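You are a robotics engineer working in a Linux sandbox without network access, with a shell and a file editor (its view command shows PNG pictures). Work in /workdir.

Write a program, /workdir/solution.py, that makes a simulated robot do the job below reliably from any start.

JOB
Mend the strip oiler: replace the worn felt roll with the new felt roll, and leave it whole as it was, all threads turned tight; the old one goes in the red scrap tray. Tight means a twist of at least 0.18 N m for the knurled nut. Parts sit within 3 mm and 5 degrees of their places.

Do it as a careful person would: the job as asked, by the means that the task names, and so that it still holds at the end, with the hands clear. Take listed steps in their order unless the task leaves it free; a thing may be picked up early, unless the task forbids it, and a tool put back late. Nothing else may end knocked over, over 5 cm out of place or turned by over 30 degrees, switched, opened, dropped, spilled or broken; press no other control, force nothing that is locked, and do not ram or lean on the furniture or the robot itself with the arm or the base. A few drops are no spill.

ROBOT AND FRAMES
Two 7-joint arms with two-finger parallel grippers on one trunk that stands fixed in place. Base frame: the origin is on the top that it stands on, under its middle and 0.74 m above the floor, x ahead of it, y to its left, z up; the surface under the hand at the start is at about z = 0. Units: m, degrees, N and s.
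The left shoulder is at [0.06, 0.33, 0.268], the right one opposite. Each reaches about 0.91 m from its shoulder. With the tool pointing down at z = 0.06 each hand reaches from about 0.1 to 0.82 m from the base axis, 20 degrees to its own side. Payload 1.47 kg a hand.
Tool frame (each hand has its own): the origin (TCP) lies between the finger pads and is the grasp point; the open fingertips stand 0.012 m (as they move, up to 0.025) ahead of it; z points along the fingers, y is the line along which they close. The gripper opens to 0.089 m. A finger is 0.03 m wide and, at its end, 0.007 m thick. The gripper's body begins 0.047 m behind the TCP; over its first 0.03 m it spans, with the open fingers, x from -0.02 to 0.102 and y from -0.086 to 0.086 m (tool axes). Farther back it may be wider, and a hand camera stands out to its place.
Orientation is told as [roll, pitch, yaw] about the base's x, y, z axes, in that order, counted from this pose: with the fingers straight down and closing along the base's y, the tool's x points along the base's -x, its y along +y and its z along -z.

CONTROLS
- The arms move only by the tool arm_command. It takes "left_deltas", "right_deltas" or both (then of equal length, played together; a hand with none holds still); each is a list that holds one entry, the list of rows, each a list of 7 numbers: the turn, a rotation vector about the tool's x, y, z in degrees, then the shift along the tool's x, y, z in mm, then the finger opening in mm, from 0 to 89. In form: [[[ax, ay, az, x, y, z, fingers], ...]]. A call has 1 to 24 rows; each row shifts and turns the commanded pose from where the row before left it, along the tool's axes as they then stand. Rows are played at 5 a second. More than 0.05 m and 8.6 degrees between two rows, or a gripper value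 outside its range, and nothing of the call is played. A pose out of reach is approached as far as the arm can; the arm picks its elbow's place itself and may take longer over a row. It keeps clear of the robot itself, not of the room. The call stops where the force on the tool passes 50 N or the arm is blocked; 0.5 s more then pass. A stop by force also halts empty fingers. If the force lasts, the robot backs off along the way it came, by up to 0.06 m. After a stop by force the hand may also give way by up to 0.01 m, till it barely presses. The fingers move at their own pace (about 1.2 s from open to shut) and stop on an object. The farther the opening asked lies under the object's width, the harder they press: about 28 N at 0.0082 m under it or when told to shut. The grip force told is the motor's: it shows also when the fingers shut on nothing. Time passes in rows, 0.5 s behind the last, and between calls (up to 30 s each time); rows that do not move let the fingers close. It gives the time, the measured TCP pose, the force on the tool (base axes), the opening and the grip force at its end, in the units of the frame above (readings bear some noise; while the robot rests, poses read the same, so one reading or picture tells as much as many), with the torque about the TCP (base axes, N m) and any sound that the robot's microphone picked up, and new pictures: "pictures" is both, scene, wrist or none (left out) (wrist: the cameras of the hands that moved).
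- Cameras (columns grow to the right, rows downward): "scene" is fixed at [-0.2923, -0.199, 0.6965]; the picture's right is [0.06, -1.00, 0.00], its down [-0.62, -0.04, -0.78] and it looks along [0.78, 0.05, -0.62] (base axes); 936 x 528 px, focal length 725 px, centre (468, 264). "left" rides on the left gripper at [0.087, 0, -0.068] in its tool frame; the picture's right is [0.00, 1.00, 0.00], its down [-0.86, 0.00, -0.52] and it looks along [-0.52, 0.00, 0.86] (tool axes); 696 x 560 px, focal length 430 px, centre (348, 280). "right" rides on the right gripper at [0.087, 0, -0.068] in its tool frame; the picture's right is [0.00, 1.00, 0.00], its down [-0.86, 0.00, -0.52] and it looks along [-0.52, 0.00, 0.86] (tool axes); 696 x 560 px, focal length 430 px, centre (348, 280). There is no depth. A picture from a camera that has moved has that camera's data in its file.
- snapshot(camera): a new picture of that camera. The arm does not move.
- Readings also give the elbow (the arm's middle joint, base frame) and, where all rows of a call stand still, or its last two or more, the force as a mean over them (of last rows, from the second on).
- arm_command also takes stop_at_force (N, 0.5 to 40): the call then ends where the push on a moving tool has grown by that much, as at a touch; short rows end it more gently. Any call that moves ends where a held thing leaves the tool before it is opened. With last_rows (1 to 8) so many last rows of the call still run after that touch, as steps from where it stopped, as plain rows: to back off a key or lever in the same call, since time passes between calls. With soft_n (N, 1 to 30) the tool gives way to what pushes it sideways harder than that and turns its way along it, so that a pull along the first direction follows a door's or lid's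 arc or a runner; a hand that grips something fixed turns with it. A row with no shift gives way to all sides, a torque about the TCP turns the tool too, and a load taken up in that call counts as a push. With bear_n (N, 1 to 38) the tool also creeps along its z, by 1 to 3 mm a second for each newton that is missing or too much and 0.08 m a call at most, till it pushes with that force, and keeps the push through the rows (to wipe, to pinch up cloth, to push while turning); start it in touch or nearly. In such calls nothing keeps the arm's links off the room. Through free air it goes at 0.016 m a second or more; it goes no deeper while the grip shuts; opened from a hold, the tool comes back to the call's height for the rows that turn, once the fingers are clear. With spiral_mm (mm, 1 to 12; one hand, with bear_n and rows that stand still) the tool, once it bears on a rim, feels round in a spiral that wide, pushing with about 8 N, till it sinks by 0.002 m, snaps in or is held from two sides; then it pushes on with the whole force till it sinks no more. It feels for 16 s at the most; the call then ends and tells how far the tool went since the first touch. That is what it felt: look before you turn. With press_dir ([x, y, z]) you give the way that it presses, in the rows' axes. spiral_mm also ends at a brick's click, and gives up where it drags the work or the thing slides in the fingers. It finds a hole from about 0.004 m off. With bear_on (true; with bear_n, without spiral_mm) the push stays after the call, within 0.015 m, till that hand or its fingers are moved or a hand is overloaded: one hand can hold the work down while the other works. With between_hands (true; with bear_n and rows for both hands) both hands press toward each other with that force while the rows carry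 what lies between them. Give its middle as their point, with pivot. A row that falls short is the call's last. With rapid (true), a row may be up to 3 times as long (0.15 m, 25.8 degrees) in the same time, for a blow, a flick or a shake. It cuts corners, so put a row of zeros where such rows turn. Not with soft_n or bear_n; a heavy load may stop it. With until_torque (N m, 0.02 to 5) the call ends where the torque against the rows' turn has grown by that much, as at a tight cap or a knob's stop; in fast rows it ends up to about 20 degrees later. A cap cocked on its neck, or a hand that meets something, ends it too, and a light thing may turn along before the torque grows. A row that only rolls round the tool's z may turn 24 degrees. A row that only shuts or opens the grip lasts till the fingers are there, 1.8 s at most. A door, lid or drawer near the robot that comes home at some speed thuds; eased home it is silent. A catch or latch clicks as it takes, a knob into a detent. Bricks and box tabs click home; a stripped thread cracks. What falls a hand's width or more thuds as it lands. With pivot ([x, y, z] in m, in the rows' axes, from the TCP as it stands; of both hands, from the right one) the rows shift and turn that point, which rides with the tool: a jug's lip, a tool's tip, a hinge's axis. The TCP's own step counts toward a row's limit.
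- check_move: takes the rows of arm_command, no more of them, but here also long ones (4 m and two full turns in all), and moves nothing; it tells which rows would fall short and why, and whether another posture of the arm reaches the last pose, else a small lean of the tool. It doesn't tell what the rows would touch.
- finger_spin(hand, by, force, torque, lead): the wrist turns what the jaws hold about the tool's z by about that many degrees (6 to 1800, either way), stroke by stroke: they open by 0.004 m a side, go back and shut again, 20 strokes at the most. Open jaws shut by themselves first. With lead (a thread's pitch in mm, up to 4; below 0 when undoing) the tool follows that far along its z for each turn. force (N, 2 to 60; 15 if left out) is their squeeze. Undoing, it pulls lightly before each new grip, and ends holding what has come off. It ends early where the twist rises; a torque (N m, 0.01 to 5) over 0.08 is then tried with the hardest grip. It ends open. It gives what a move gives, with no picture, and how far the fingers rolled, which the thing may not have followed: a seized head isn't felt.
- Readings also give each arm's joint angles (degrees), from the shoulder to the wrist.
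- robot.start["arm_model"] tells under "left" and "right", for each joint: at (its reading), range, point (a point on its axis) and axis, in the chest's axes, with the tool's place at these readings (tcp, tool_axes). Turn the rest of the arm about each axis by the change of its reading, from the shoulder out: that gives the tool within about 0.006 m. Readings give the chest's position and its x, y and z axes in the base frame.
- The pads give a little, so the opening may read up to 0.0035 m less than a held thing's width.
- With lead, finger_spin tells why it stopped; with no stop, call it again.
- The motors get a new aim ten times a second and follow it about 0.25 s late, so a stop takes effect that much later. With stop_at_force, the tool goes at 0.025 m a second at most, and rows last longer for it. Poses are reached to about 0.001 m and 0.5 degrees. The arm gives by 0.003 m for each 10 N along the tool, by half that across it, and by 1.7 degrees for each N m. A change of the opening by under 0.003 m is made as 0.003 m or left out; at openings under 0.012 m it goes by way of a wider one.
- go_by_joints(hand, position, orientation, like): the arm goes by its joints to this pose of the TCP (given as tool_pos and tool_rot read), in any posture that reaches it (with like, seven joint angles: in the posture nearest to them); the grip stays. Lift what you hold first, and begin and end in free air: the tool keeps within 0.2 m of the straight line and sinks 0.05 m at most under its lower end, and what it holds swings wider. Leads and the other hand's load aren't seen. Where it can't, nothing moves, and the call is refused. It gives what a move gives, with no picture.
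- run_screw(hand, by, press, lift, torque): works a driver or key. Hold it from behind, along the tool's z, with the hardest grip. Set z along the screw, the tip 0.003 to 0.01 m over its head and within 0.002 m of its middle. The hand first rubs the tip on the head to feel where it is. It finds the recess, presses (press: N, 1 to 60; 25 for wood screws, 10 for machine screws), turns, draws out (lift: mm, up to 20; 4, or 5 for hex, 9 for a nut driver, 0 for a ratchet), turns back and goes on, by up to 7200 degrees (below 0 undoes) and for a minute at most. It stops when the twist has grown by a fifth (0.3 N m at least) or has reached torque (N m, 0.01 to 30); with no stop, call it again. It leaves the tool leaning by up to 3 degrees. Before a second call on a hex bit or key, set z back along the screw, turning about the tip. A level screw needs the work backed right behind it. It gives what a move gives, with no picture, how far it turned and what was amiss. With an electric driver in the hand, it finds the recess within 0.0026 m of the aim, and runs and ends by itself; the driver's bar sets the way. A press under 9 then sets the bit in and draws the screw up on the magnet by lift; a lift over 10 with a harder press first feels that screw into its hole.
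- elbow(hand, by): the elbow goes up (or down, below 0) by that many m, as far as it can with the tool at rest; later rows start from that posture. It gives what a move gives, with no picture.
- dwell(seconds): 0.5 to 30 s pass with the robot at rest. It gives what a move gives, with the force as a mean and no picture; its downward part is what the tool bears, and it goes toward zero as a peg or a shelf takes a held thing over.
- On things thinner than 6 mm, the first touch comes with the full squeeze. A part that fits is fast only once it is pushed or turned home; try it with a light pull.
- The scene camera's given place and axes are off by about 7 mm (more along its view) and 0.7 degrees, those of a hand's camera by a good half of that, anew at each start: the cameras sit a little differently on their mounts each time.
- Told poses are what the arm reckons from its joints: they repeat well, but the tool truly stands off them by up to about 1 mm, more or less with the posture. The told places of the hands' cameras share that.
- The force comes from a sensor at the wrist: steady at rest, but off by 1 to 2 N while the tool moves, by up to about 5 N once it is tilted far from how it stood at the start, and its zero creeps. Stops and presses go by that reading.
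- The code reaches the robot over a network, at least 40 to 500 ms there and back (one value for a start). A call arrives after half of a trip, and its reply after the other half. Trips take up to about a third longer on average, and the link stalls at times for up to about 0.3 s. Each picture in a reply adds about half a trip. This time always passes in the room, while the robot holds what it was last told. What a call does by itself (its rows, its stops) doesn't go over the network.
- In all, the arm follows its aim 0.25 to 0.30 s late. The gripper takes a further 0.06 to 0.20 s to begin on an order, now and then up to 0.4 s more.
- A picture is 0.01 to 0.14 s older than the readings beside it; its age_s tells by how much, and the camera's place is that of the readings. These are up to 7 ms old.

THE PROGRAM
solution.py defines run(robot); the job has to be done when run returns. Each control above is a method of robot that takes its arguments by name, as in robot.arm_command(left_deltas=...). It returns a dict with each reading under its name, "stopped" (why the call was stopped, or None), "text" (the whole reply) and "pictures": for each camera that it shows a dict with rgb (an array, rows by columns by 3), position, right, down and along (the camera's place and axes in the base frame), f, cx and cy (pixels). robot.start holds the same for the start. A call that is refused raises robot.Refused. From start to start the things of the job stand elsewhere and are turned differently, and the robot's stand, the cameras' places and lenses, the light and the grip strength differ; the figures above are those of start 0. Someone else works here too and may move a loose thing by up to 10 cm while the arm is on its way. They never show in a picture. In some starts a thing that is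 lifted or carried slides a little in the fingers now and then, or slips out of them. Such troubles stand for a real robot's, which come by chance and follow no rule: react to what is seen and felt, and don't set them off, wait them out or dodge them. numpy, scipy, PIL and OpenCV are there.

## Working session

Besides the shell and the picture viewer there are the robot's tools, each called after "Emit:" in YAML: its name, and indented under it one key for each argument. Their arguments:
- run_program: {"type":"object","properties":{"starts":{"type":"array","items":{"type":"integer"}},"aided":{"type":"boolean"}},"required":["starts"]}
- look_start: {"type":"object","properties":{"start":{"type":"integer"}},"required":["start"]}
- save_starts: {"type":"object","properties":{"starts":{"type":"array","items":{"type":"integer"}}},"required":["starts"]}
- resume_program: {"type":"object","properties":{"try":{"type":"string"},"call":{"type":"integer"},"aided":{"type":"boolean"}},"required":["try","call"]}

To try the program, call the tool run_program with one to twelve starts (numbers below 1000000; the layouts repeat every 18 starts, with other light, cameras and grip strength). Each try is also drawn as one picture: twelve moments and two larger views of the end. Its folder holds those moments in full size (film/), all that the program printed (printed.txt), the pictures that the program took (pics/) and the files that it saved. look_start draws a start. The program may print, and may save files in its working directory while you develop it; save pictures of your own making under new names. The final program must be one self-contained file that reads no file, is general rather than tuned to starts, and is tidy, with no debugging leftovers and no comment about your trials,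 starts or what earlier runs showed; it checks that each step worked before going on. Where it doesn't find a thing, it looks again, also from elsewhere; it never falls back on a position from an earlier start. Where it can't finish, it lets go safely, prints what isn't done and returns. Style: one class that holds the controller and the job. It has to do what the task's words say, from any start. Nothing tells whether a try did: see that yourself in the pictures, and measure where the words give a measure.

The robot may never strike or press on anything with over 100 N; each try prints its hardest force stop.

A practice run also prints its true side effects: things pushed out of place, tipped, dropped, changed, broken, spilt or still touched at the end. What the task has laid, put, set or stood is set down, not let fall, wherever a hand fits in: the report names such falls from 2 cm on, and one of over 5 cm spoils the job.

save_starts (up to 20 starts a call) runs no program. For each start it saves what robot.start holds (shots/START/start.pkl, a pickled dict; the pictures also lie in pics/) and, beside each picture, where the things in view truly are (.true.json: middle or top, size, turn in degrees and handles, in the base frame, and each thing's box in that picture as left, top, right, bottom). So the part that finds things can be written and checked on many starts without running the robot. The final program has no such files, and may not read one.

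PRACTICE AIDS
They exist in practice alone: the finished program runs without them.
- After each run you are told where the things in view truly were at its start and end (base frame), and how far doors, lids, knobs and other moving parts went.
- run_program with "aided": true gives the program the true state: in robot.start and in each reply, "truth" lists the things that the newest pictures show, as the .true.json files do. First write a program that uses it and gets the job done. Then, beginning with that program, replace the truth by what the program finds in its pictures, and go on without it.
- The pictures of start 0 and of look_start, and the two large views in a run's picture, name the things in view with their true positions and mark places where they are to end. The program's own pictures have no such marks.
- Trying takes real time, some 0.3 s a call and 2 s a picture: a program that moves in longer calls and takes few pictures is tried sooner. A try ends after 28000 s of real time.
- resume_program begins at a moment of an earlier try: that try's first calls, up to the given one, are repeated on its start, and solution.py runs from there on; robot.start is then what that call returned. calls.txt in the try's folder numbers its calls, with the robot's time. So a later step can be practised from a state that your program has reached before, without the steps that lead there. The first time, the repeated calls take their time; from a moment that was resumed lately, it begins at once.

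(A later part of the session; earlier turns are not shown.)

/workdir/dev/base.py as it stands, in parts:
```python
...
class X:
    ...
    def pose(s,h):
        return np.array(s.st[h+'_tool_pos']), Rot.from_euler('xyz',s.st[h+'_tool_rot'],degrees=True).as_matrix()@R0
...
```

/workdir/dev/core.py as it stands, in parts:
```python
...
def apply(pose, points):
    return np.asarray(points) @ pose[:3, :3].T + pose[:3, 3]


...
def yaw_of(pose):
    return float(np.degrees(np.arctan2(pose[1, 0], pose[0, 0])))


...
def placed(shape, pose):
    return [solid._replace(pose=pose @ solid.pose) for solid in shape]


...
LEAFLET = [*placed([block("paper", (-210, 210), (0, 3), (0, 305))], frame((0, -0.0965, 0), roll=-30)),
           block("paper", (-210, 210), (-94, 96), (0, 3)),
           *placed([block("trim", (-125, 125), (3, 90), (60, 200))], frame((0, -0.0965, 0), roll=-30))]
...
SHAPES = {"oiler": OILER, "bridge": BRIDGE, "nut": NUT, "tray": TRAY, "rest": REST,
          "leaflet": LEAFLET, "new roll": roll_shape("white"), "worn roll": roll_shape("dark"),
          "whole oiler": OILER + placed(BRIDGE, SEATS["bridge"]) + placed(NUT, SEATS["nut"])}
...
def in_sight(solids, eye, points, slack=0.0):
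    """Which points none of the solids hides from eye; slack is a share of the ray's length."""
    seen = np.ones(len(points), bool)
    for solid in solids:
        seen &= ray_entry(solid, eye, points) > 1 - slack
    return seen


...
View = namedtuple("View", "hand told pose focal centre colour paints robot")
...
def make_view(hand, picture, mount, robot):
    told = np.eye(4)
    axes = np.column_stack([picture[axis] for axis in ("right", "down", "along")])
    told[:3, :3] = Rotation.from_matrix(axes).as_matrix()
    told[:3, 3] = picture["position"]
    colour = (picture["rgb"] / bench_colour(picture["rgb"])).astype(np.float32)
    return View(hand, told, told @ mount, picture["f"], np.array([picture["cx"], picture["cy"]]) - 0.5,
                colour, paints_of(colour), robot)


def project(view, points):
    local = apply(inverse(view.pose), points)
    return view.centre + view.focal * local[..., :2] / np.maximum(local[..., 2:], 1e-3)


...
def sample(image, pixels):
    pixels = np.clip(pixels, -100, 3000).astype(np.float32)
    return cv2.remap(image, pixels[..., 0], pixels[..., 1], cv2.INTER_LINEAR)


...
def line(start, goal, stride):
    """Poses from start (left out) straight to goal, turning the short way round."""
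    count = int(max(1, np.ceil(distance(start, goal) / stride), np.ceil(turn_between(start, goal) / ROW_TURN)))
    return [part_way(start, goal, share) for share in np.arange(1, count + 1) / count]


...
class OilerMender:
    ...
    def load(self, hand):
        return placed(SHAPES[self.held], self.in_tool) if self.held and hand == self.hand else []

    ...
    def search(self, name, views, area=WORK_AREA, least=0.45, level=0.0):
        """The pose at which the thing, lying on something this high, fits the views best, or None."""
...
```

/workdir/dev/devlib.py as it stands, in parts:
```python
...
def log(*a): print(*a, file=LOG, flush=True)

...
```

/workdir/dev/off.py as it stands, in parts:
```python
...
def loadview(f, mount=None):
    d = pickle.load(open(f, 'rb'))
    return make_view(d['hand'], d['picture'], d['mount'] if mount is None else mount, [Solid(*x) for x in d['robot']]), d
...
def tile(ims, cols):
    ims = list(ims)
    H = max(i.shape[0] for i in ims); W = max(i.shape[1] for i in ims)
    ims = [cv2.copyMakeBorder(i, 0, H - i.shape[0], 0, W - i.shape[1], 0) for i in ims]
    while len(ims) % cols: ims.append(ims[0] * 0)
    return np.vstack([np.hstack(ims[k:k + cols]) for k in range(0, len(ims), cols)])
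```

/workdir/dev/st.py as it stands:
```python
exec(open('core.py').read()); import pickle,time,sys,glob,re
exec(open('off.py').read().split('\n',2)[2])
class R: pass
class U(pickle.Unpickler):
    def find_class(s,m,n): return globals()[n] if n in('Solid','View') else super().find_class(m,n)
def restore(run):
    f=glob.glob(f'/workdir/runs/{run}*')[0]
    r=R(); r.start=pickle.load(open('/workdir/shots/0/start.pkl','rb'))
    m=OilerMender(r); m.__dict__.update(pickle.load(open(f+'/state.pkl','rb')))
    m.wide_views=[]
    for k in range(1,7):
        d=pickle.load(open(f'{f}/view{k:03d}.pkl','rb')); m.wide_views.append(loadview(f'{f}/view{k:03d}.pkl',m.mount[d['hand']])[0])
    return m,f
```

View /workdir/view/v1.png

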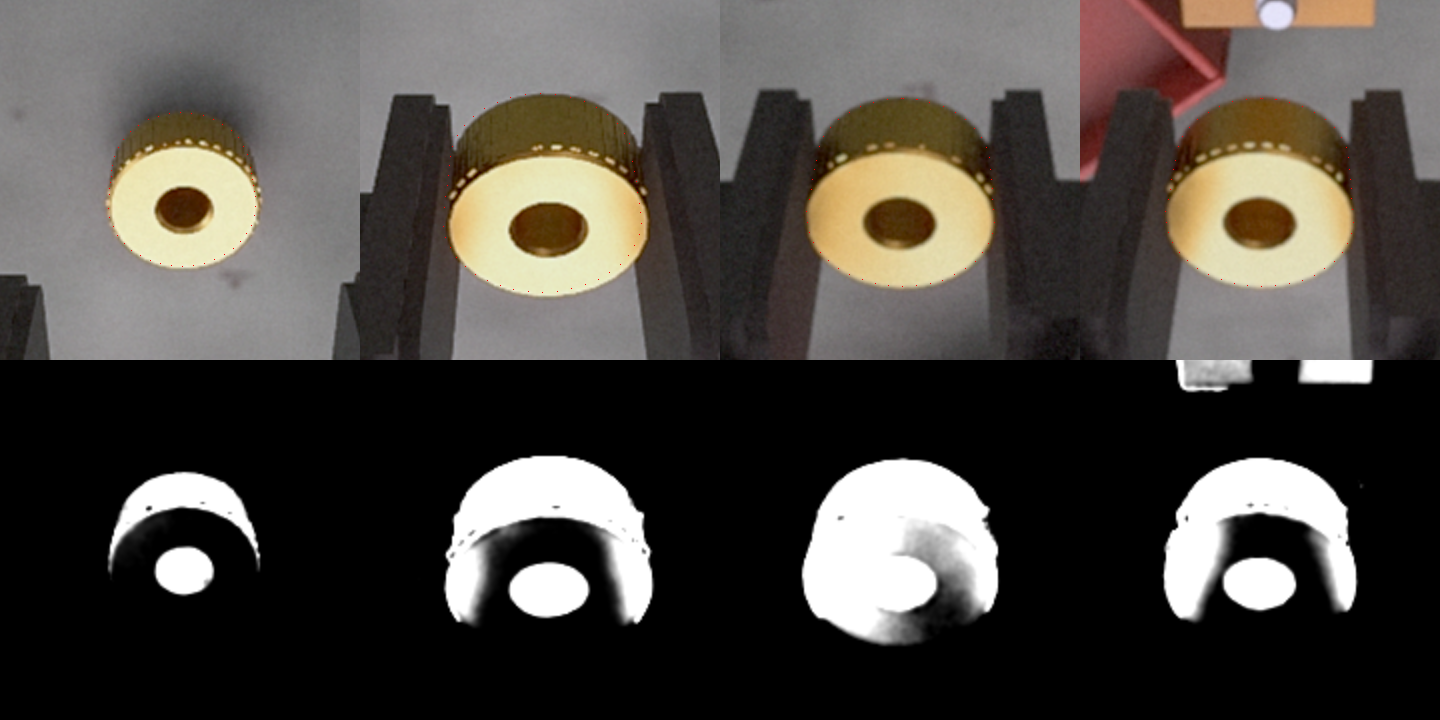

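```bash
cd /workdir/dev; cat > t18.py <<'E'
exec(open('st.py').read())
# colours on the nut's top / bridge top versus on the new roll, label and leaflet
rows={'nut':[], 'new roll':[], 'leaflet':[], 'bridge':[]}
for run in sorted(glob.glob('/workdir/runs/02[13]_start*')):
    fs=sorted(glob.glob(run+'/view*.pkl'))[:44]
    for f in fs[::2]:
        d=pickle.load(open(f,'rb'))
        v,_=loadview(f)
        rgb=cv2.GaussianBlur(d['picture']['rgb'].astype(np.float32),(0,0),.9)
        L=np.log(cv2.GaussianBlur(v.colour,(0,0),.9)+.03)
        W=dict(d['where'])
        if d['held']: W[d['held']]=d['tool']@d['in_tool']
        sol=[s for n,p in W.items() for s in placed(SHAPES[n],p)]+[s for s in v.robot if s.paint=='robot']
        for name in rows:
            if name not in W: continue
            a=np.linspace(0,6.28,12,endpoint=False)
            if name=='nut': pts=apply(W[name],np.c_[.008*np.cos(a),.008*np.sin(a),0*a+.008])
            elif name=='bridge': pts=apply(W[name],np.r_[np.c_[.009*np.cos(a),.009*np.sin(a),0*a+.043],np.c_[.03*np.sign(np.cos(a)),.012*np.sin(a),0*a+.005]])
            elif name=='new roll': pts=apply(W[name],np.c_[np.linspace(-.02,.02,12),0*a,0*a])+[0,0,.0181]
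            else: pts=apply(W[name]@LEAFLET[0].pose,np.c_[.17*np.cos(a),0*a-.0016,.12*np.sin(a)])
            px=project(v,pts); ok=in_sight(sol,v.pose[:3,3],pts,.01)&np.all((px>5)&(px<[690,554]),1)
            if ok.any():
                l=sample(L,px[ok][None])[0]; r=sample(rgb,px[ok][None])[0]
                for x,y in zip(l,r): rows[name].append([x[0]-x[1],x[1],x[2]-x[1],*y,int(run.split('start')[1])])
pickle.dump(rows,open('col.pkl','wb'))
E
time python t18.py; cat > t19.py <<'E'
import pickle,numpy as np,cv2
rows=pickle.load(open('col.pkl','rb'))
im=np.full((600,1200,3),255,np.uint8)
for n,c in (('leaflet',(255,0,0)),('new roll',(0,160,0)),('bridge',(0,170,255)),('nut',(0,0,255))):
    for r,l,b,R,G,B,s in rows[n]:
        cv2.circle(im,(int((l+.6)/2*600),int(-b*500+50)),1,c,-1)
        if l>.5: cv2.circle(im,(600+int((r+.1)/.6*600),int(-b*500+50)),1,c,-1)
for b in (0,-.1,-.2,-.3,-.4,-.5): cv2.line(im,(0,int(-b*500+50)),(1200,int(-b*500+50)),(200,200,200)); cv2.putText(im,str(b),(0,int(-b*500+50)),0,.4,0)
for l in (0,.5,.75,1): cv2.putText(im,'|'+str(l),(int((l+.6)/2*600),15),0,.4,0)
for r in (0,.1,.2,.3): cv2.putText(im,'|'+str(r),(600+int((r+.1)/.6*600),15),0,.4,0)
cv2.imwrite('/workdir/view/v2.png',im)
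E
python t19.py
```

```text
real	0m13.212s
user	0m12.915s
sys	0m0.331s
```

View /workdir/view/v2.png

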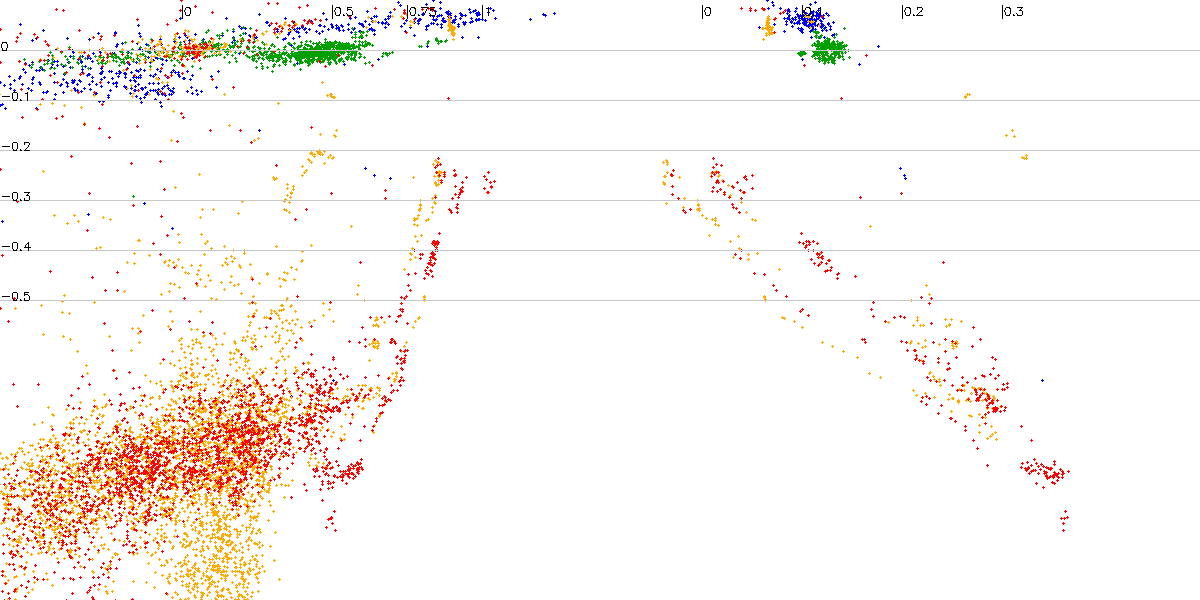

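```bash
cd /workdir/dev; python - <<'E'
import pickle,numpy as np
rows=pickle.load(open('col.pkl','rb'))
for n in ('bridge','nut'):
    a=np.array(rows[n]); a=a[(a[:,1]>.7)&(a[:,2]>-.26)]; print(n); print(a[::3].round(2))
E
cat > t20.py <<'E'
exec(open('st.py').read())
ims=[]
for run in sorted(glob.glob('/workdir/runs/0[012][01389]_start*')):
    for f in sorted(glob.glob(run+'/view*.pkl'))[:46]:
        try: d=pickle.load(open(f,'rb'))
        except Exception: continue
        if 'where' not in d: continue
        W=dict(d['where'])
        if d.get('held'): W[d['held']]=d['tool']@d['in_tool']
        p=d['picture']; told=np.eye(4); told[:3,:3]=np.column_stack([p[a] for a in('right','down','along')]); told[:3,3]=p['position']
        v=View(0,told,told@d['mount'],p['f'],np.array([p['cx'],p['cy']]),0,0,0)
        for name,z in (('nut',.008),('bridge',.043)):
            if name not in W: continue
            a=np.linspace(0,6.28,12,endpoint=False)
            px=project(v,apply(W[name],np.c_[.008*np.cos(a),.008*np.sin(a),0*a+z]))
            if np.all((px>45)&(px<[650,515])):
                r=sample(p['rgb'].astype(np.float32),px[None])[0]
                if np.median(r[:,1])>225:
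                    c=px.mean(0).astype(int); im=cv2.resize(p['rgb'][c[1]-45:c[1]+45,c[0]-45:c[0]+45,::-1],None,fx=1.3,fy=1.3).copy()
                    cv2.putText(im,run[14:].replace('start','')+' '+f[-7:-4],(0,10),0,.35,(0,0,255)); cv2.putText(im,str(np.median(r,0).astype(int)),(0,110),0,.35,(0,0,255)); ims.append((np.median(r[:,2]),im))
print(len(ims)); ims.sort(key=lambda p:-p[0])
cv2.imwrite('/workdir/view/v2.png',tile([i for _,i in ims[:30]],10))
E
python t20.py
```

```text
bridge
[[ 7.0000e-02  9.1000e-01  4.0000e-02  2.3843e+02  2.3694e+02  2.3125e+02
   1.0000e+01]
 [ 7.0000e-02  9.0000e-01  4.0000e-02  2.3696e+02  2.3484e+02  2.2932e+02
   1.0000e+01]
 [ 7.0000e-02  9.0000e-01  5.0000e-02  2.3761e+02  2.3585e+02  2.3174e+02
   1.0000e+01]
 [ 7.0000e-02  9.0000e-01  5.0000e-02  2.3724e+02  2.3639e+02  2.3299e+02
   1.0000e+01]
 [ 7.0000e-02  9.2000e-01  3.0000e-02  2.5087e+02  2.4927e+02  2.4252e+02
   1.0000e+01]
 [ 7.0000e-02  9.1000e-01  3.0000e-02  2.5027e+02  2.4758e+02  2.4092e+02
   1.0000e+01]
 [ 7.0000e-02  9.1000e-01  4.0000e-02  2.4998e+02  2.4803e+02  2.4262e+02
   1.0000e+01]
 [ 7.0000e-02  9.2000e-01  5.0000e-02  2.5068e+02  2.4918e+02  2.4530e+02
   1.0000e+01]
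 [ 7.0000e-02  8.9000e-01  5.0000e-02  2.5372e+02  2.5352e+02  2.4881e+02
   1.0000e+01]
 [ 7.0000e-02  9.0000e-01  5.0000e-02  2.5465e+02  2.5465e+02  2.5067e+02
   1.0000e+01]
 [ 7.0000e-02  9.0000e-01  6.0000e-02  2.5419e+02  2.5455e+02  2.5122e+02
   1.0000e+01]
 [ 7.0000e-02  9.0000e-01  7.0000e-02  2.5463e+02  2.5457e+02  2.5435e+02
   1.0000e+01]
 [ 1.2000e-01  7.7000e-01  5.0000e-02  1.9450e+02  1.9352e+02  2.0131e+02
   1.2000e+01]
 [ 6.0000e-02  7.7000e-01  1.2000e-01  2.5468e+02  2.5467e+02  2.5312e+02
   1.5000e+01]
 [ 1.1000e-01  7.8000e-01  6.0000e-02  1.6343e+02  1.6739e+02  1.6805e+02
   6.0000e+00]
 [ 3.0000e-02  8.2000e-01  1.7000e-01  2.3793e+02  2.4827e+02  2.5202e+02
   1.9000e+01]
 [-3.0000e-02  8.5000e-01 -2.3000e-01  2.5350e+02  2.5282e+02  1.7291e+02
   2.1000e+01]
 [-4.0000e-02  8.6000e-01 -2.5000e-01  2.5466e+02  2.5453e+02  1.6816e+02
   2.1000e+01]
 [-3.0000e-02  8.6000e-01 -2.4000e-01  2.5479e+02  2.5393e+02  1.6903e+02
   2.1000e+01]
 [ 2.0000e-02  8.7000e-01 -2.4000e-01  2.5029e+02  2.3920e+02  1.5953e+02
   2.1000e+01]
 [ 1.1000e-01  7.4000e-01  7.0000e-02  1.5924e+02  1.6319e+02  1.6367e+02
   6.0000e+00]]
nut
[[ 1.4000e-01  8.9000e-01 -1.0000e-01  2.3408e+02  2.2951e+02  1.8863e+02
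   1.4000e+01]
 [ 6.0000e-02  7.2000e-01  8.0000e-02  2.4099e+02  2.4009e+02  2.3020e+02
   1.5000e+01]
 [ 6.0000e-02  8.3000e-01  8.0000e-02  2.4784e+02  2.5068e+02  2.3321e+02
   1.9000e+01]
 [ 6.0000e-02  8.1000e-01  8.0000e-02  2.4394e+02  2.4625e+02  2.2895e+02
   1.9000e+01]
 [ 6.0000e-02  8.4000e-01  8.0000e-02  2.4932e+02  2.5401e+02  2.3551e+02
   1.9000e+01]
 [-3.0000e-02  9.2000e-01 -2.5000e-01  2.5430e+02  2.5419e+02  1.6827e+02
   2.1000e+01]
 [-3.0000e-02  9.2000e-01 -2.5000e-01  2.5447e+02  2.5440e+02  1.6853e+02
   2.1000e+01]
 [ 2.0000e-02  8.6000e-01 -2.3000e-01  2.4955e+02  2.3497e+02  1.6019e+02
   2.1000e+01]
 [ 2.0000e-02  8.5000e-01 -2.5000e-01  2.4815e+02  2.3423e+02  1.5728e+02
   2.1000e+01]
 [ 5.0000e-02  1.0200e+00 -2.6000e-01  2.5305e+02  2.3595e+02  1.5405e+02
   2.1000e+01]
 [ 5.0000e-02  8.7000e-01 -2.5000e-01  2.1902e+02  2.0378e+02  1.3446e+02
   2.1000e+01]
 [ 8.0000e-02  7.5000e-01  6.0000e-02  2.2644e+02  2.1192e+02  1.9728e+02
   2.6000e+01]]
28
```

View /workdir/view/v2.png

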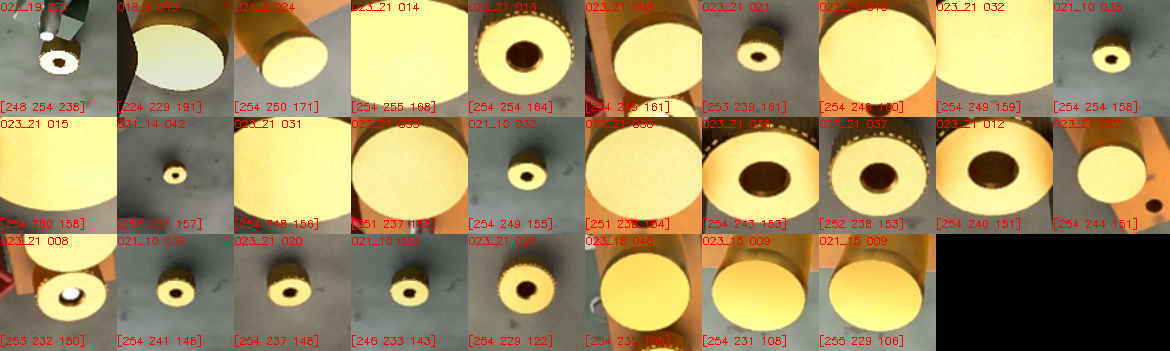

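```bash
cd /workdir/runs; c() { sed -E "s/q \[[^]]*\]//; s/\{'by[^}]*\}//; s/'press_dir': \[[^]]*\]//; s/stopped in row//" | cut -c1-$1; }; n=$(grep -n ">> unscrew" 023_start18/log.txt | head -1 | cut -d: -f1); sed -n "$((n-2)),$((n+16))p" 023_start18/log.txt | c 260; grep -n -A8 ">> unscrew" 023_start18/log.txt | sed -n 11,19p | c 260; echo; n=$(grep -n ">> move nut seat 0" 023_start13/log.txt | head -1 | cut -d: -f1); tail -n +$n 023_start13/log.txt | grep -m1 -A22 ">> take nut" | c 200 | tail -14;  tail -n +$n 023_start13/log.txt | grep -m1 -A12 ">> lower" | c 250
```

```text
>> take nut
   .44 t86.1 arm_co r n15 {'stop_at_force': 4.0} [0.3186, -0.1231, 0.1322] [0.0, 0.0, -45.2] F [-0.2, 0.1, -0.1] M [-0.02, -0.03, 0.0] w 0.038 0.0   
>> unscrew
      TRUTH knurled nut [0.32, -0.122, 0.111] 65.0 0
   .45 t152.9 finger r n  [0.319, -0.1233, 0.1378] [-0.2, -0.1, 65.1] F [-0.1, 0.3, -0.1] M [-0.05, -0.02, -0.01] w 0.0387 0.0   {'fingers rolled': -830.0, 'strokes': 6}
   .46 t215.2 finger r n  [0.3189, -0.1233, 0.1418] [-0.4, -0.2, 65.3] F [0.4, 0.3, 0.1] M [-0.05, 0.04, 0.01] w 0.0387 0.0   {'fingers rolled': -720.0, 'strokes': 5}
   .47 t271.5 finger r n  [0.3151, -0.1212, 0.1462] [0.7, 0.3, -111.5] F [0.3, 0.2, 0.0] M [-0.06, 0.03, 0.0] w 0.0 22.5  the grip shut on nothing {'fingers rolled': -412.0, 'strokes': 4}
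   .48 t273.8 finger r n  [0.3151, -0.1212, 0.1462] [0.7, 0.3, -111.5] F [0.2, 0.2, 0.0] M [-0.03, 0.01, 0.0] w 0.0 23.2  the jaws are shut, and hold nothing {'fingers rolled': 0.0, 'strokes': 0}
   .49 t276.1 finger r n  [0.3151, -0.1211, 0.1462] [0.7, 0.3, -111.5] F [0.1, 0.3, -0.1] M [-0.05, -0.01, 0.0] w 0.0 22.3  the jaws are shut, and hold nothing {'fingers rolled': 0.0, 'strokes': 0}
   .50 t278.4 finger r n  [0.3151, -0.1211, 0.1462] [0.7, 0.3, -111.5] F [0.4, 0.2, 0.0] M [-0.03, 0.05, 0.0] w 0.0 22.7  the jaws are shut, and hold nothing {'fingers rolled': 0.0, 'strokes': 0}
   .51 t280.7 finger r n  [0.3151, -0.1211, 0.1462] [0.7, 0.3, -111.5] F [0.3, 0.2, 0.0] M [-0.03, 0.03, 0.0] w 0.0 22.2  the jaws are shut, and hold nothing {'fingers rolled': 0.0, 'strokes': 0}
   .52 t282.9 finger r n  [0.3151, -0.1211, 0.1462] [0.7, 0.3, -111.5] F [0.2, 0.4, 0.0] M [-0.07, 0.01, 0.01] w 0.0 22.5  the jaws are shut, and hold nothing {'fingers rolled': 0.0, 'strokes': 0}
!! the nut does not come off
   .53 t284.7 arm_co r n5  [0.3141, -0.1219, 0.1918] [0.7, 0.3, -111.5] F [0.3, 0.0, -0.5] M [0.0, 0.02, 0.0] w 0.038 0.1   
>> move nut bench 1
>> locate nut
   .55 t286.2 arm_co r n2  [0.314, -0.1219, 0.2243] [0.7, 0.4, -111.5] F [0.3, 0.4, -0.2] M [-0.04, 0.02, 0.0] w 0.038 0.0   
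   .56 t288.8 arm_co r n9  [0.2885, -0.0867, 0.2241] [-0.1, 0.1, -51.4] F [-0.1, 0.0, -0.3] M [0.0, -0.04, 0.01] w 0.038 0.0   
   .57 t290.7 arm_co r n1  [0.2885, -0.0866, 0.2244] [-0.1, 0.2, -51.5] F [0.2, 0.2, -0.1] M [-0.02, 0.0, 0.01] w 0.0888 0.1   
124:>> unscrew
125-      TRUTH knurled nut [0.32, -0.122, 0.12] 15.0 0
126-   .75 t379.0 finger r n  [0.3197, -0.1237, 0.1442] [0.3, 0.3, 61.4] F [0.3, -0.3, -0.7] M [0.04, 0.02, 0.0] w 0.026 28.0  it has come off its thread and is still held {'fingers rolled': -630.0, 'strokes': 7}
127-   .76 t380.0 arm_co r n1  [0.3197, -0.1238, 0.1442] [0.3, 0.3, 61.4] F [0.4, -0.3, -0.7] M [0.05, 0.03, 0.01] w 0.026 28.0   
128-   .77 t382.5 arm_co r n8 {'stop_at_force': 15} [0.3195, -0.1227, 0.1892] [0.2, 0.3, 61.4] F [0.6, -0.2, -0.8] M [0.03, 0.07, 0.01] w 0.026 28.2   
129->> see_in_hand
130-   .78 view 14
131-      HELD nut true-model in tool [-1.   0.6  2.7] tilt 0 model tilt 0.4
132-      fit nut v1 sup 0.94 n65 at [ 318.9 -123.3  166.8] yaw 61.4 moved [-1.1 -0.2 -1.9] [ 1.4 -1.1  0. ]

      HELD nut true-model in tool [-0.2 -0.5 -0.1] tilt 0 model tilt 0.0
      fit nut v1 sup 0.96 n57 at [ 436.1 -175.5   52.7] yaw 135.8 moved [ 0.3  0.1 -0.2] [ 1.5  1.4 -0.1]
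      fit nut v1 sup 0.95 n58 at [ 436.1 -175.4   52.6] yaw 135.9 moved [0.3 0.1 5.7] [ 1.2  1.8 -0. ]
      fit nut v1 sup 0.95 n58 at [ 436.  -175.3   52.6] yaw 135.9 moved [ 0.2  0.2 11.7] [ 1.4  1.9 -0. ]
      fit nut v1 sup 0.95 n60 at [ 436.  -175.3   52.5] yaw 135.9 moved [ 0.2  0.3 17.6] [ 1.4  2.1 -0. ]
>> put seat
   .232 t576.8 arm_co r n4  [0.4353, -0.1758, 0.181] [0.0, 0.1, 135.9] F [-0.2, -0.6, -0.5] M [0.08, -0.03, 0.0] w 0.0256 28.0   
   .233 t582.2 arm_co r n24  [0.3581, -0.1152, 0.1818] [-0.2, 0.2, -56.9] F [-0.2, -0.7, -0.2] M [0.1, -0.03, 0.01] w 0.0256 28.0   
   .234 t583.3 arm_co r n2  [0.3519, -0.1098, 0.1812] [-0.2, 0.2, -42.9] F [-0.2, -0.6, 0.0] M [0.09, -0.03, 0.01] w 0.0256 28.2   
>> see_in_hand
   .235 view 43
      HELD nut true-model in tool [-0.1 -0.2 -0.2] tilt 0 model tilt 0.1
      fit nut v1 sup 0.96 n56 at [ 351.5 -110.   161. ] yaw -42.9 moved [-0.6 -0.2  0.2] [-0.8 -1.4  0. ]
      fit nut v1 sup 0.96 n56 at [ 351.5 -110.   160.9] yaw -42.9 moved [-0.5 -0.2  6.1] [-0.9 -1.6  0. ]
>> lower seat
   .236 t588.6 arm_co r n24 {'stop_at_force': 4.0} [0.3516, -0.1096, 0.1394] [-0.2, 0.2, -43.0] F [-0.4, -0.3, 0.8] M [0.03, -0.03, 0.01] w 0.0256 28.1   22 (right hand): the force on the tool changed by as much as was asked; the commanded pose now l
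>> press_down 20
   .237 t593.2 arm_co r n20 {'bear_n': 5, , 'soft_n': 2} [0.3516, -0.1097, 0.1394] [-0.1, 0.3, -42.9] F [-1.9, 0.4, 4.5] M [0.04, 0.03, 0.02] w 0.0256 27.4   
>> press_down 3
   .238 t598.1 arm_co r n3 {'bear_n': 5, , 'spiral_mm': 4} [0.3516, -0.1099, 0.1392] [0.4, 0.4, -43.2] F [-0.3, 0.4, 0.5] M [0.08, -0.04, 0.01] w 0.0256 27.8   3 (right hand): it sank and bears again, or is held from two sides; the commanded pose is 
>> press_down 20
   .239 t602.8 arm_co r n20 {'bear_n': 5, , 'soft_n': 2} [0.3515, -0.1099, 0.1392] [0.4, 0.4, -43.2] F [0.0, -1.7, 4.6] M [0.02, -0.03, 0.02] w 0.0256 27.9   
>> press_down 3
   .240 t607.7 arm_co r n3 {'bear_n': 5, , 'spiral_mm': 4} [0.3516, -0.11, 0.1391] [0.6, 0.6, -43.3] F [-0.7, 0.1, 1.0] M [0.08, -0.02, -0.01] w 0.0256 28.3   3 (right hand): it sank and bears again, or is held from two sides; the commanded pose is n
>> press_down 20
   .241 t612.6 arm_co r n20 {'bear_n': 5, , 'soft_n': 2} [0.3516, -0.1099, 0.1391] [0.6, 0.6, -43.3] F [-1.3, -2.0, 6.0] M [0.01, -0.02, -0.01] w 0.0256 28.2   
>> press_down 3
```

```bash
cd /workdir/runs; python3 - <<'E'
import glob,re,collections
S=collections.defaultdict(list)
for f in sorted(glob.glob('02[13]_start*/log.txt')):
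    L=open(f).read().split('\n'); tw=False; first=True
    for i,l in enumerate(L):
        if 'TWIST' in l and not tw:
            tw=True
            c=[re.search(r'sup (\S+) n(\d+) at \[(.*?)\]',x).groups() for x in L[i:i+42] if 'fit nut v3' in x]
            c=[x for x in c if abs(float(x[2].split()[2])-108)<.01]
            if c: print(f[:12],'seated',c[0])
        if l.startswith('>> see_in_hand') and not tw:
            c=[]
            for x in L[i+1:i+8]:
                if x.startswith('>>'): break
                m=re.search(r'fit (.*) v1 sup (\S+) n(\d+)',x)
                if m: c.append((float(m.group(2)),int(m.group(3)),m.group(1)))
            if c: S[c[0][2]].append(max(c)[0])
    u=[]
    for l in L:
        if "'by': -1800" in l:
            m=re.search(r"'fingers rolled': (\S+), 'strokes': (\d+)",l); u.append(f"{float(m.group(1)):.0f}/{m.group(2)}"+('H' if 'too hard' in l else ''))
            if 'come off' in l: break
    print(f[:12],*u)
for k,v in S.items(): print(k,len(v),sorted(v)[:25])
E
```

```text
021_start10/ -940/6 -730/5 -710/5 -180/2
021_start11/ -760/5 -720/5 -720/5 -360/5
021_start12/ -820/6 -720/5 -730/5
021_start13/ -780/5 -720/5 -720/5
021_start14/ -790/5 -720/5 -720/5
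021_start15/ -830/6 -900/6 -540/4
021_start16/ -820/6 -890/6 -617/6 -110/2
021_start17/ -770/5 -900/6 -540/4
021_start2/l -820/6 -730/5 -720/5
021_start4/l -820/6 -900/6 -540/4
021_start6/l -820/6 -720/5 -720/5
021_start9/l -830/6 -900/6 -540/4
023_start10/ seated ('0.96', '46', '467.2 -13.2 108. ')
023_start10/ -940/6 -720/5 -720/5
023_start13/ seated ('0.94', '34', ' 352.5 -110.1  108. ')
023_start13/ -780/5 -720/5 -720/5 -360/5
023_start15/ seated ('0.93', '46', '472.   67.3 108. ')
023_start15/ -830/6 -900/6 -540/4
023_start18/ seated ('1.00', '34', ' 318.9 -123.   108. ')
023_start18/ -830/6 -720/5 -412/4 0/0 0/0 0/0 0/0 0/0 -630/7
023_start19/ seated ('0.95', '38', '387.2 110.7 108. ')
023_start19/ -850/6 -720/5 -720/5 -360/5
023_start21/ seated ('0.34', '41', '463.3 -80.5 108. ')
023_start21/ -950/6 -900/6 -540/6
023_start26/ seated ('0.94', '31', ' 443.8 -169.   108. ')
023_start26/ -930/6 -720/5 -720/5 -633/8 -270/3
023_start27/ seated ('0.97', '34', '289.3  20.7 108. ')
023_start27/ -830/6 -720/5 -720/5 -180/2
023_start4/l seated ('1.00', '30', ' 311.3 -210.1  108. ')
023_start4/l -820/6 -720/5 -720/5 -360/5
023_start6/l seated ('0.97', '30', ' 343.2 -127.9  108. ')
023_start6/l -780/5 -900/6 -607/6
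nut 84 [0.56, 0.6, 0.68, 0.68, 0.74, 0.75, 0.75, 0.8, 0.84, 0.86, 0.87, 0.87, 0.89, 0.89, 0.9, 0.91, 0.91, 0.91, 0.91, 0.91, 0.92, 0.92, 0.93, 0.93, 0.93]
bridge 80 [0.71, 0.76, 0.78, 0.78, 0.78, 0.79, 0.79, 0.79, 0.83, 0.85, 0.85, 0.85, 0.86, 0.86, 0.86, 0.87, 0.87, 0.87, 0.87, 0.87, 0.88, 0.88, 0.88, 0.88, 0.88]
worn roll 23 [0.09, 0.1, 0.14, 0.14, 0.19, 0.44, 0.52, 0.54, 0.55, 0.56, 0.57, 0.57, 0.57, 0.6, 0.61, 0.61, 0.63, 0.63, 0.63, 0.64, 0.64, 0.67, 0.67]
new roll 39 [0.37, 0.54, 0.55, 0.57, 0.59, 0.6, 0.61, 0.62, 0.62, 0.63, 0.63, 0.63, 0.63, 0.64, 0.64, 0.64, 0.64, 0.64, 0.65, 0.65, 0.66, 0.66, 0.66, 0.67, 0.67]
```

```bash
cd /workdir/runs; c() { sed -E "s/q \[[^]]*\]//; s/\{'by[^}]*\}//; s/'press_dir': \[[^]]*\]//; s/stopped in row//" | cut -c1-$1; }; grep -A12 "^   .241 " 023_start13/log.txt | c 200; echo; for r in 023_start27 023_start10 023_start4 023_start19; do echo $r; awk '/TWIST/{exit} {print}' $r/log.txt | grep -B1 -A1 -E ">> press_down|HEIGHT nut seat" | grep -v -E "^--|>> press" | c 175; done; grep -h "HEIGHT nut seat" 02[13]*/log.txt | paste -sd' ' | sed 's/HEIGHT nut seat//g'
```

```text
   .241 t612.6 arm_co r n20 {'bear_n': 5, , 'soft_n': 2} [0.3516, -0.1099, 0.1391] [0.6, 0.6, -43.3] F [-1.3, -2.0, 6.0] M [0.01, -0.02, -0.01] w 0.0256 28.2   
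>> press_down 3
   .242 t617.6 arm_co r n3 {'bear_n': 5, , 'spiral_mm': 4} [0.3516, -0.1101, 0.1389] [0.8, 0.7, -42.9] F [0.8, 0.1, 0.8] M [0.09, -0.05, -0.01] w 0.0256 27.5   3 (right hand): it sank and bears again,
>> press_down 20
   .243 t622.2 arm_co r n20 {'bear_n': 5, , 'soft_n': 2} [0.3516, -0.11, 0.1389] [0.7, 0.7, -42.9] F [-0.8, -1.1, 3.4] M [0.06, 0.01, 0.0] w 0.0256 27.8   
   HEIGHT nut seat True 2.8
   .244 t623.5 arm_co r n1  [0.351, -0.1103, 0.1375] [0.7, 0.7, -42.9] F [-0.2, -0.4, 0.5] M [0.05, -0.02, 0.01] w 0.0374 0.1   
>> screw_on
   .245 t624.3 arm_co r n1  [0.3513, -0.11, 0.1353] [0.0, 0.0, -42.9] F [-0.2, -0.5, 0.6] M [0.07, -0.03, 0.01] w 0.0374 0.0   
   .246 t625.1 arm_co r n1  [0.3512, -0.1103, 0.135] [0.0, 0.1, -42.9] F [-0.3, -0.5, 0.6] M [0.07, -0.04, 0.01] w 0.0374 0.0   
   .247 t626.0 arm_co r n1  [0.3524, -0.1104, 0.1362] [0.0, 0.1, -42.9] F [-0.4, -0.5, 0.6] M [0.07, -0.05, 0.01] w 0.0374 0.0   
      TRUTH knurled nut [0.352, -0.11, 0.111] 25.0 0
   .248 t693.3 finger r n  [0.3519, -0.1097, 0.1305] [0.3, 0.3, 56.5] F [-0.3, -0.3, 0.7] M [0.04, -0.04, 0.01] w 0.0389 0.0   {'fingers rolled': 1160.0, 'strokes': 7}

023_start27
   .133 t424.9 arm_co l n24 {'stop_at_force': 4.0} [0.3233, 0.0454, 0.1131] [-0.2, -0.1, -142.9] F [-0.4, 0.1, 1.0] M [0.01, 0.0, 0.02] w 0.0364 28.4   11 (left hand): the for
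   .134 t429.5 arm_co l n20 {'bear_n': 5, , 'soft_n': 2} [0.3228, 0.0451, 0.1115] [0.0, 1.5, -142.8] F [-1.8, -0.5, 5.2] M [0.14, -0.17, 0.03] w 0.0364 28.0   
   .135 t434.5 arm_co l n3 {'bear_n': 5, , 'spiral_mm': 4} [0.3232, 0.0455, 0.0917] [0.1, -5.7, -143.7] F [0.4, 0.6, 0.8] M [0.01, -0.05, 0.02] w 0.0364 27.7   3 (left hand): 
   .136 t439.1 arm_co l n20 {'bear_n': 5, , 'soft_n': 2} [0.3233, 0.045, 0.0904] [0.2, -4.2, -143.2] F [-1.0, 0.3, 3.5] M [0.12, -0.15, -0.04] w 0.0364 28.0   
   .167 t485.7 arm_co l n24 {'stop_at_force': 4.0} [0.3293, 0.0505, 0.1371] [0.2, -0.1, -143.5] F [1.3, -1.1, -2.2] M [-0.09, 0.04, 0.03] w 0.0283 28.0   21 (left hand): the f
   .168 t490.4 arm_co l n20 {'bear_n': 5, , 'soft_n': 2} [0.3296, 0.0505, 0.1315] [0.0, 0.1, -143.5] F [0.2, -0.2, 2.8] M [0.06, -0.11, 0.1] w 0.0283 27.9   
   .216 t558.3 arm_co l n24 {'stop_at_force': 4.0} [0.2896, 0.0199, 0.1365] [-0.4, 0.0, -143.2] F [0.0, 0.0, 0.5] M [-0.07, 0.03, 0.02] w 0.0255 27.2   22 (left hand): the for
   HEIGHT nut seat True -0.1
   .217 t559.3 arm_co l n1  [0.2892, 0.021, 0.1365] [-0.4, 0.0, -143.2] F [0.3, 0.2, -0.1] M [-0.05, 0.05, 0.02] w 0.0377 0.0   
023_start10
   .192 t554.8 arm_co r n24 {'stop_at_force': 4.0} [0.4678, -0.0124, 0.1417] [-0.1, -0.1, -174.7] F [-0.8, -1.0, -0.2] M [0.08, 0.01, 0.02] w 0.0255 28.0   20 (right hand): th
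   .193 t559.8 arm_co r n20 {'bear_n': 5, , 'soft_n': 2} [0.4666, -0.013, 0.1363] [-0.1, 0.0, -174.7] F [-0.9, -0.1, 4.6] M [-0.03, 0.08, 0.03] w 0.0255 28.3   
   HEIGHT nut seat True 0.0
   .194 t561.7 arm_co r n1  [0.4666, -0.013, 0.1362] [0.0, -0.1, -174.7] F [-0.2, -0.4, 0.1] M [0.06, -0.02, 0.02] w 0.038 0.0   
023_start4
   .165 t507.3 arm_co r n24 {'stop_at_force': 4.0} [0.2806, -0.1707, 0.1537] [0.0, 0.1, -51.2] F [0.0, -0.2, -1.6] M [0.03, -0.01, 0.0] w 0.0285 27.6   12 (right hand): the fo
   .166 t511.9 arm_co r n20 {'bear_n': 5, , 'soft_n': 2} [0.2798, -0.1708, 0.1311] [0.0, -0.2, -51.3] F [-0.5, -0.6, -0.2] M [0.11, 0.0, 0.03] w 0.0285 27.7   
   .199 t558.0 arm_co r n24 {'stop_at_force': 4.0} [0.3117, -0.2105, 0.1363] [0.0, -0.1, -51.0] F [-0.1, -0.2, 1.0] M [0.01, 0.01, 0.01] w 0.0257 27.4   24 (right hand): the f
   HEIGHT nut seat True 0.0
   .200 t559.2 arm_co r n1  [0.3117, -0.2105, 0.1363] [0.0, -0.1, -51.0] F [-0.1, -0.2, 0.5] M [0.02, -0.02, 0.0] w 0.0375 0.0   
023_start19
   .163 t484.8 arm_co l n24 {'stop_at_force': 4.0} [0.4292, 0.1373, 0.1425] [0.2, 0.2, -147.9] F [1.6, -1.2, -1.8] M [-0.05, 0.16, 0.0] w 0.0283 28.3   17 (left hand): the for
   .164 t489.4 arm_co l n20 {'bear_n': 5, , 'soft_n': 2} [0.4295, 0.1371, 0.1307] [0.0, 0.2, -147.9] F [2.6, -1.5, 2.2] M [0.16, 0.04, 0.17] w 0.0283 28.0   
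   .193 t530.4 arm_co l n24 {'stop_at_force': 4.0} [0.3878, 0.1108, 0.136] [0.3, 0.2, -147.8] F [3.8, -1.5, -0.6] M [-0.05, 0.12, 0.04] w 0.0255 27.9   23 (left hand): the for
   HEIGHT nut seat True -0.6
   .194 t531.6 arm_co l n1  [0.387, 0.1113, 0.1367] [0.3, 0.2, -147.8] F [0.9, 0.0, 0.6] M [0.0, 0.13, 0.03] w 0.0377 0.1   
    True 0.0     True 2.8     True 0.1     True -0.1     True -0.4     True -0.2     True -7.5     True -0.6     True -0.1     False 7.4     True -3.7     True -3.9     True -0.1     True -0.1     True 0.0     True -4.5     True -0.2     True 2.0     True -0.3
```

```bash
cd /workdir/runs; sed -n '1060,1080p' 023_start21/log.txt | grep -v fit | cut -c1-620; sed -n '537,556p;652,668p' 023_start21/log.txt | grep -v fit | sed -E "s/F \[[^]]*\] M \[[^]]*\]//" | cut -c1-170; cd ../dev; python - <<'E'
exec(open('st.py').read())
m,f=restore('023_start21')
for k,p in m.where.items(): print(k,p[:3,3].round(3),round(yaw_of(p)))
E
```

```text
      HELD nut true-model in tool [37.4  8.3 45.5] tilt 0 model tilt 180.0
>> put bench
   check right hand would fall short: row 10, 11, 12, 13, 14, 15, 16 (row 10: the arm would meet the robot's body; short by 0.001 m and 3.0 degrees; another posture of the arm reaches the last pose)
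   .479 t965.8 arm_co l n12  [0.1634, 0.7163, 0.4088] [0.2, -0.1, -72.8] F [0.4, 1.2, -0.3] M [-0.18, 0.07, -0.01] w 0.0888 0.1 q [-58, -14, -14, 101, -3, 92, 35]  
   check right hand would fall short: row 10, 11, 12, 13, 14, 15, 16 (row 10: the arm would meet the robot's body; short by 0.001 m and 3.0 degrees; another posture of the arm reaches the last pose)
   check right hand would fall short: row 10, 11, 12, 13, 14, 15, 16 (row 10: the arm would meet the robot's body; short by 0.002 m and 7.0 degrees; another posture of the arm reaches the last pose)
   .483 t968.2 arm_co r n3  [0.2989, -0.1543, 0.1601] [0.1, 0.0, 179.3] F [-0.1, 0.3, -0.3] M [-0.06, -0.01, 0.01] w 0.0256 27.7 q [-109, 36, 146, 156, -23, 58, 56]  
   .484 t973.6 arm_co r n24  [0.3382, -0.1606, 0.1659] [2.0, 55.1, -39.0] F [0.4, 1.1, -0.8] M [-0.16, 0.13, 0.1] w 0.0256 28.0 q [-74, 88, 94, 131, -31, 84, -85] stopped in row 24 (right hand): the arm was blocked (forearm on something outside); the commanded pose is now the measured one {'the right wrist leant on something, up to 30 N': '', 'hardest press of base, trunk or arm so far': '43 N', 'stops so far': 1, 'stopped in row 24 (right hand)': 'the arm was blocked (forearm on something outside); the commanded pose is now the measured one'}
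!! the right hand fell short (stopped in row 24 (right hand): the arm was blocked (forearm on something outside); the commanded pose is now the measured one)
   .485 t975.2 arm_co r n5  [0.3378, -0.1608, 0.211] [1.8, 55.1, -39.3] F [0.5, 0.8, -1.0] M [-0.11, 0.15, 0.06] w 0.0256 27.6 q [-74, 86, 100, 129, -26, 87, -83]  {'the right wrist leant on something, up to 5 N': '', 'hardest press of base, trunk or arm so far': '43 N', 'stops so far': 1}
>> move nut seat 6
>> put bench
   .487 t976.4 arm_co r n1  [0.3382, -0.1609, 0.2302] [1.9, 55.1, -39.2] F [0.3, 1.0, -1.0] M [-0.12, 0.13, 0.06] w 0.0256 28.1 q [-73, 85, 102, 128, -24, 88, -82]  {'hardest press of base, trunk or arm so far': '43 N', 'stops so far': 1}
   .488 t978.4 elbow r n {'by': 0.3} [0.3383, -0.1612, 0.2299] [2.0, 55.2, -39.2] F [0.4, 1.2, -0.8] M [-0.14, 0.13, 0.09] w 0.0256 27.8 q [-86, 10, 92, 127, 30, 92, -139]  {'hardest press of base, trunk or arm so far': '43 N', 'stops so far': 1}
   .489 t980.6 arm_co r n8  [0.3258, -0.1378, 0.2297] [-0.5, 70.2, -94.5] F [0.9, 1.0, 0.0] M [-0.21, 0.08, 0.13] w 0.0256 27.6 q [-134, 46, 133, 168, 54, 47, -120]  {'hardest press of base, trunk or arm so far': '43 N', 'stops so far': 1}
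   .490 t982.0 elbow r n {'by': 0.3} [0.3259, -0.1376, 0.2297] [-0.6, 70.1, -94.5] F [1.0, 1.2, -0.1] M [-0.21, 0.1, 0.13] w 0.0256 27.5 q [-167, 32, 164, 165, 71, 69, -130]  {'hardest press of base, trunk or arm so far': '43 N', 'stops so far': 1}
   .491 t983.8 arm_co r n6  [0.3274, -0.1388, 0.0752] [-0.2, 70.0, -94.2] F [1.0, 1.1, 0.0] M [-0.23, 0.1, 0.13] w 0.0256 28.2 q [-138, -12, 136, 160, 90, 78, -168]  {'hardest press of base, trunk or arm so far': '43 N', 'stops so far': 1}
>> put bench
   .276 t635.0 arm_co l n2  [0.1846, -0.1255, 0.1291] [0.1, -0.1, -55.7]  w 0.026 27.3 q [27, 12, 49, 125, -12, 48, -152]  
   .277 t640.2 arm_co l n23  [0.5883, 0.0722, 0.1292] [0.8, 69.9, 86.7]  w 0.026 28.5 q [-21, 40, 32, 105, 62, 60, -133]  
   .278 t641.3 arm_co l n2  [0.5891, 0.0734, 0.074] [-0.1, 69.7, 86.3]  w 0.026 28.3 q [-19, 46, 29, 103, 63, 58, -138]  
>> see_in_hand
   .279 view 57
      HELD nut true-model in tool [ 34.3 245.7 239.1] tilt 0 model tilt 110.2
>> lower bench
   .280 t642.4 arm_co l n1  [0.5881, 0.0716, 0.0742] [0.0, 69.7, 86.4]  w 0.026 27.4 q [-18, 46, 29, 104, 63, 58, -138]  
   .281 t643.2 arm_co l n1  [0.5889, 0.0722, 0.0747] [-0.7, 70.1, 85.2]  w 0.026 27.5 q [-19, 47, 29, 103, 63, 58, -138]  
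   .282 t648.6 arm_co l n24 {'stop_at_force': 4.0} [0.5893, 0.0736, 0.0299] [-0.5, 70.1, 85.3]  w 0.026 27.9 q [-18, 53, 28, 100, 62, 57, -141] stopped in row 23 (left ha
   HEIGHT nut bench True 0.2
   .283 t649.8 arm_co l n1  [0.5883, 0.0731, 0.0298] [-0.5, 70.1, 85.2]  w 0.038 0.0 q [-18, 53, 28, 100, 62, 57, -141]  
   .284 t651.4 arm_co l n5  [0.5906, 0.1148, 0.0455] [-0.5, 70.0, 85.2]  w 0.038 0.2 q [-21, 50, 27, 101, 59, 61, -140]  
>> is_there nut 0.003
   .285 view 58
>> put bench
   .319 t694.5 arm_co l n1  [0.5971, 0.0527, 0.0999] [7.4, -0.6, 92.0]  w 0.0256 28.7 q [18, 39, 11, 82, -4, 66, -59]  
   .320 t697.5 arm_co l n11  [0.589, 0.0705, 0.1001] [-1.1, 69.5, 85.1]  w 0.0256 27.5 q [-30, 48, 44, 105, 53, 51, -132]  
   .321 t698.4 arm_co l n1  [0.5884, 0.0699, 0.0721] [-0.1, 69.7, 85.9]  w 0.0256 27.8 q [-28, 52, 42, 104, 52, 50, -133]  
>> see_in_hand
   .322 view 67
      HELD nut true-model in tool [ 37.4 243.  237.5] tilt 0 model tilt 20.0
>> lower bench
   .323 t699.5 arm_co l n1  [0.5893, 0.0702, 0.072] [-0.1, 69.7, 85.9]  w 0.0256 28.1 q [-28, 52, 42, 104, 52, 50, -133]  
   .324 t704.7 arm_co l n24 {'stop_at_force': 4.0} [0.5898, 0.0699, 0.0269] [-0.1, 69.7, 85.9]  w 0.0256 27.8 q [-27, 59, 40, 101, 51, 49, -136] stopped in row 23 (left h
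   HEIGHT nut bench True -0.3
   .325 t705.9 arm_co l n1  [0.5897, 0.0699, 0.0268] [-0.1, 69.7, 85.9]  w 0.0376 0.1 q [-27, 59, 40, 101, 51, 49, -136]  
   .326 t707.5 arm_co l n5  [0.5924, 0.1124, 0.0422] [-0.2, 69.7, 85.8]  w 0.0376 0.0 q [-31, 56, 39, 102, 49, 53, -135]  
leaflet [ 0.602 -0.332  0.   ] 176
oiler [ 0.508 -0.082  0.   ] 176
tray [0.411 0.033 0.   ] 35
rest [ 0.73  -0.076  0.   ] -5
worn roll [0.411 0.033 0.022] 155
new roll [ 0.508 -0.082  0.069] 176
bridge [ 0.508 -0.082  0.095] 176
nut [ 0.359 -0.101  0.008] 93
```

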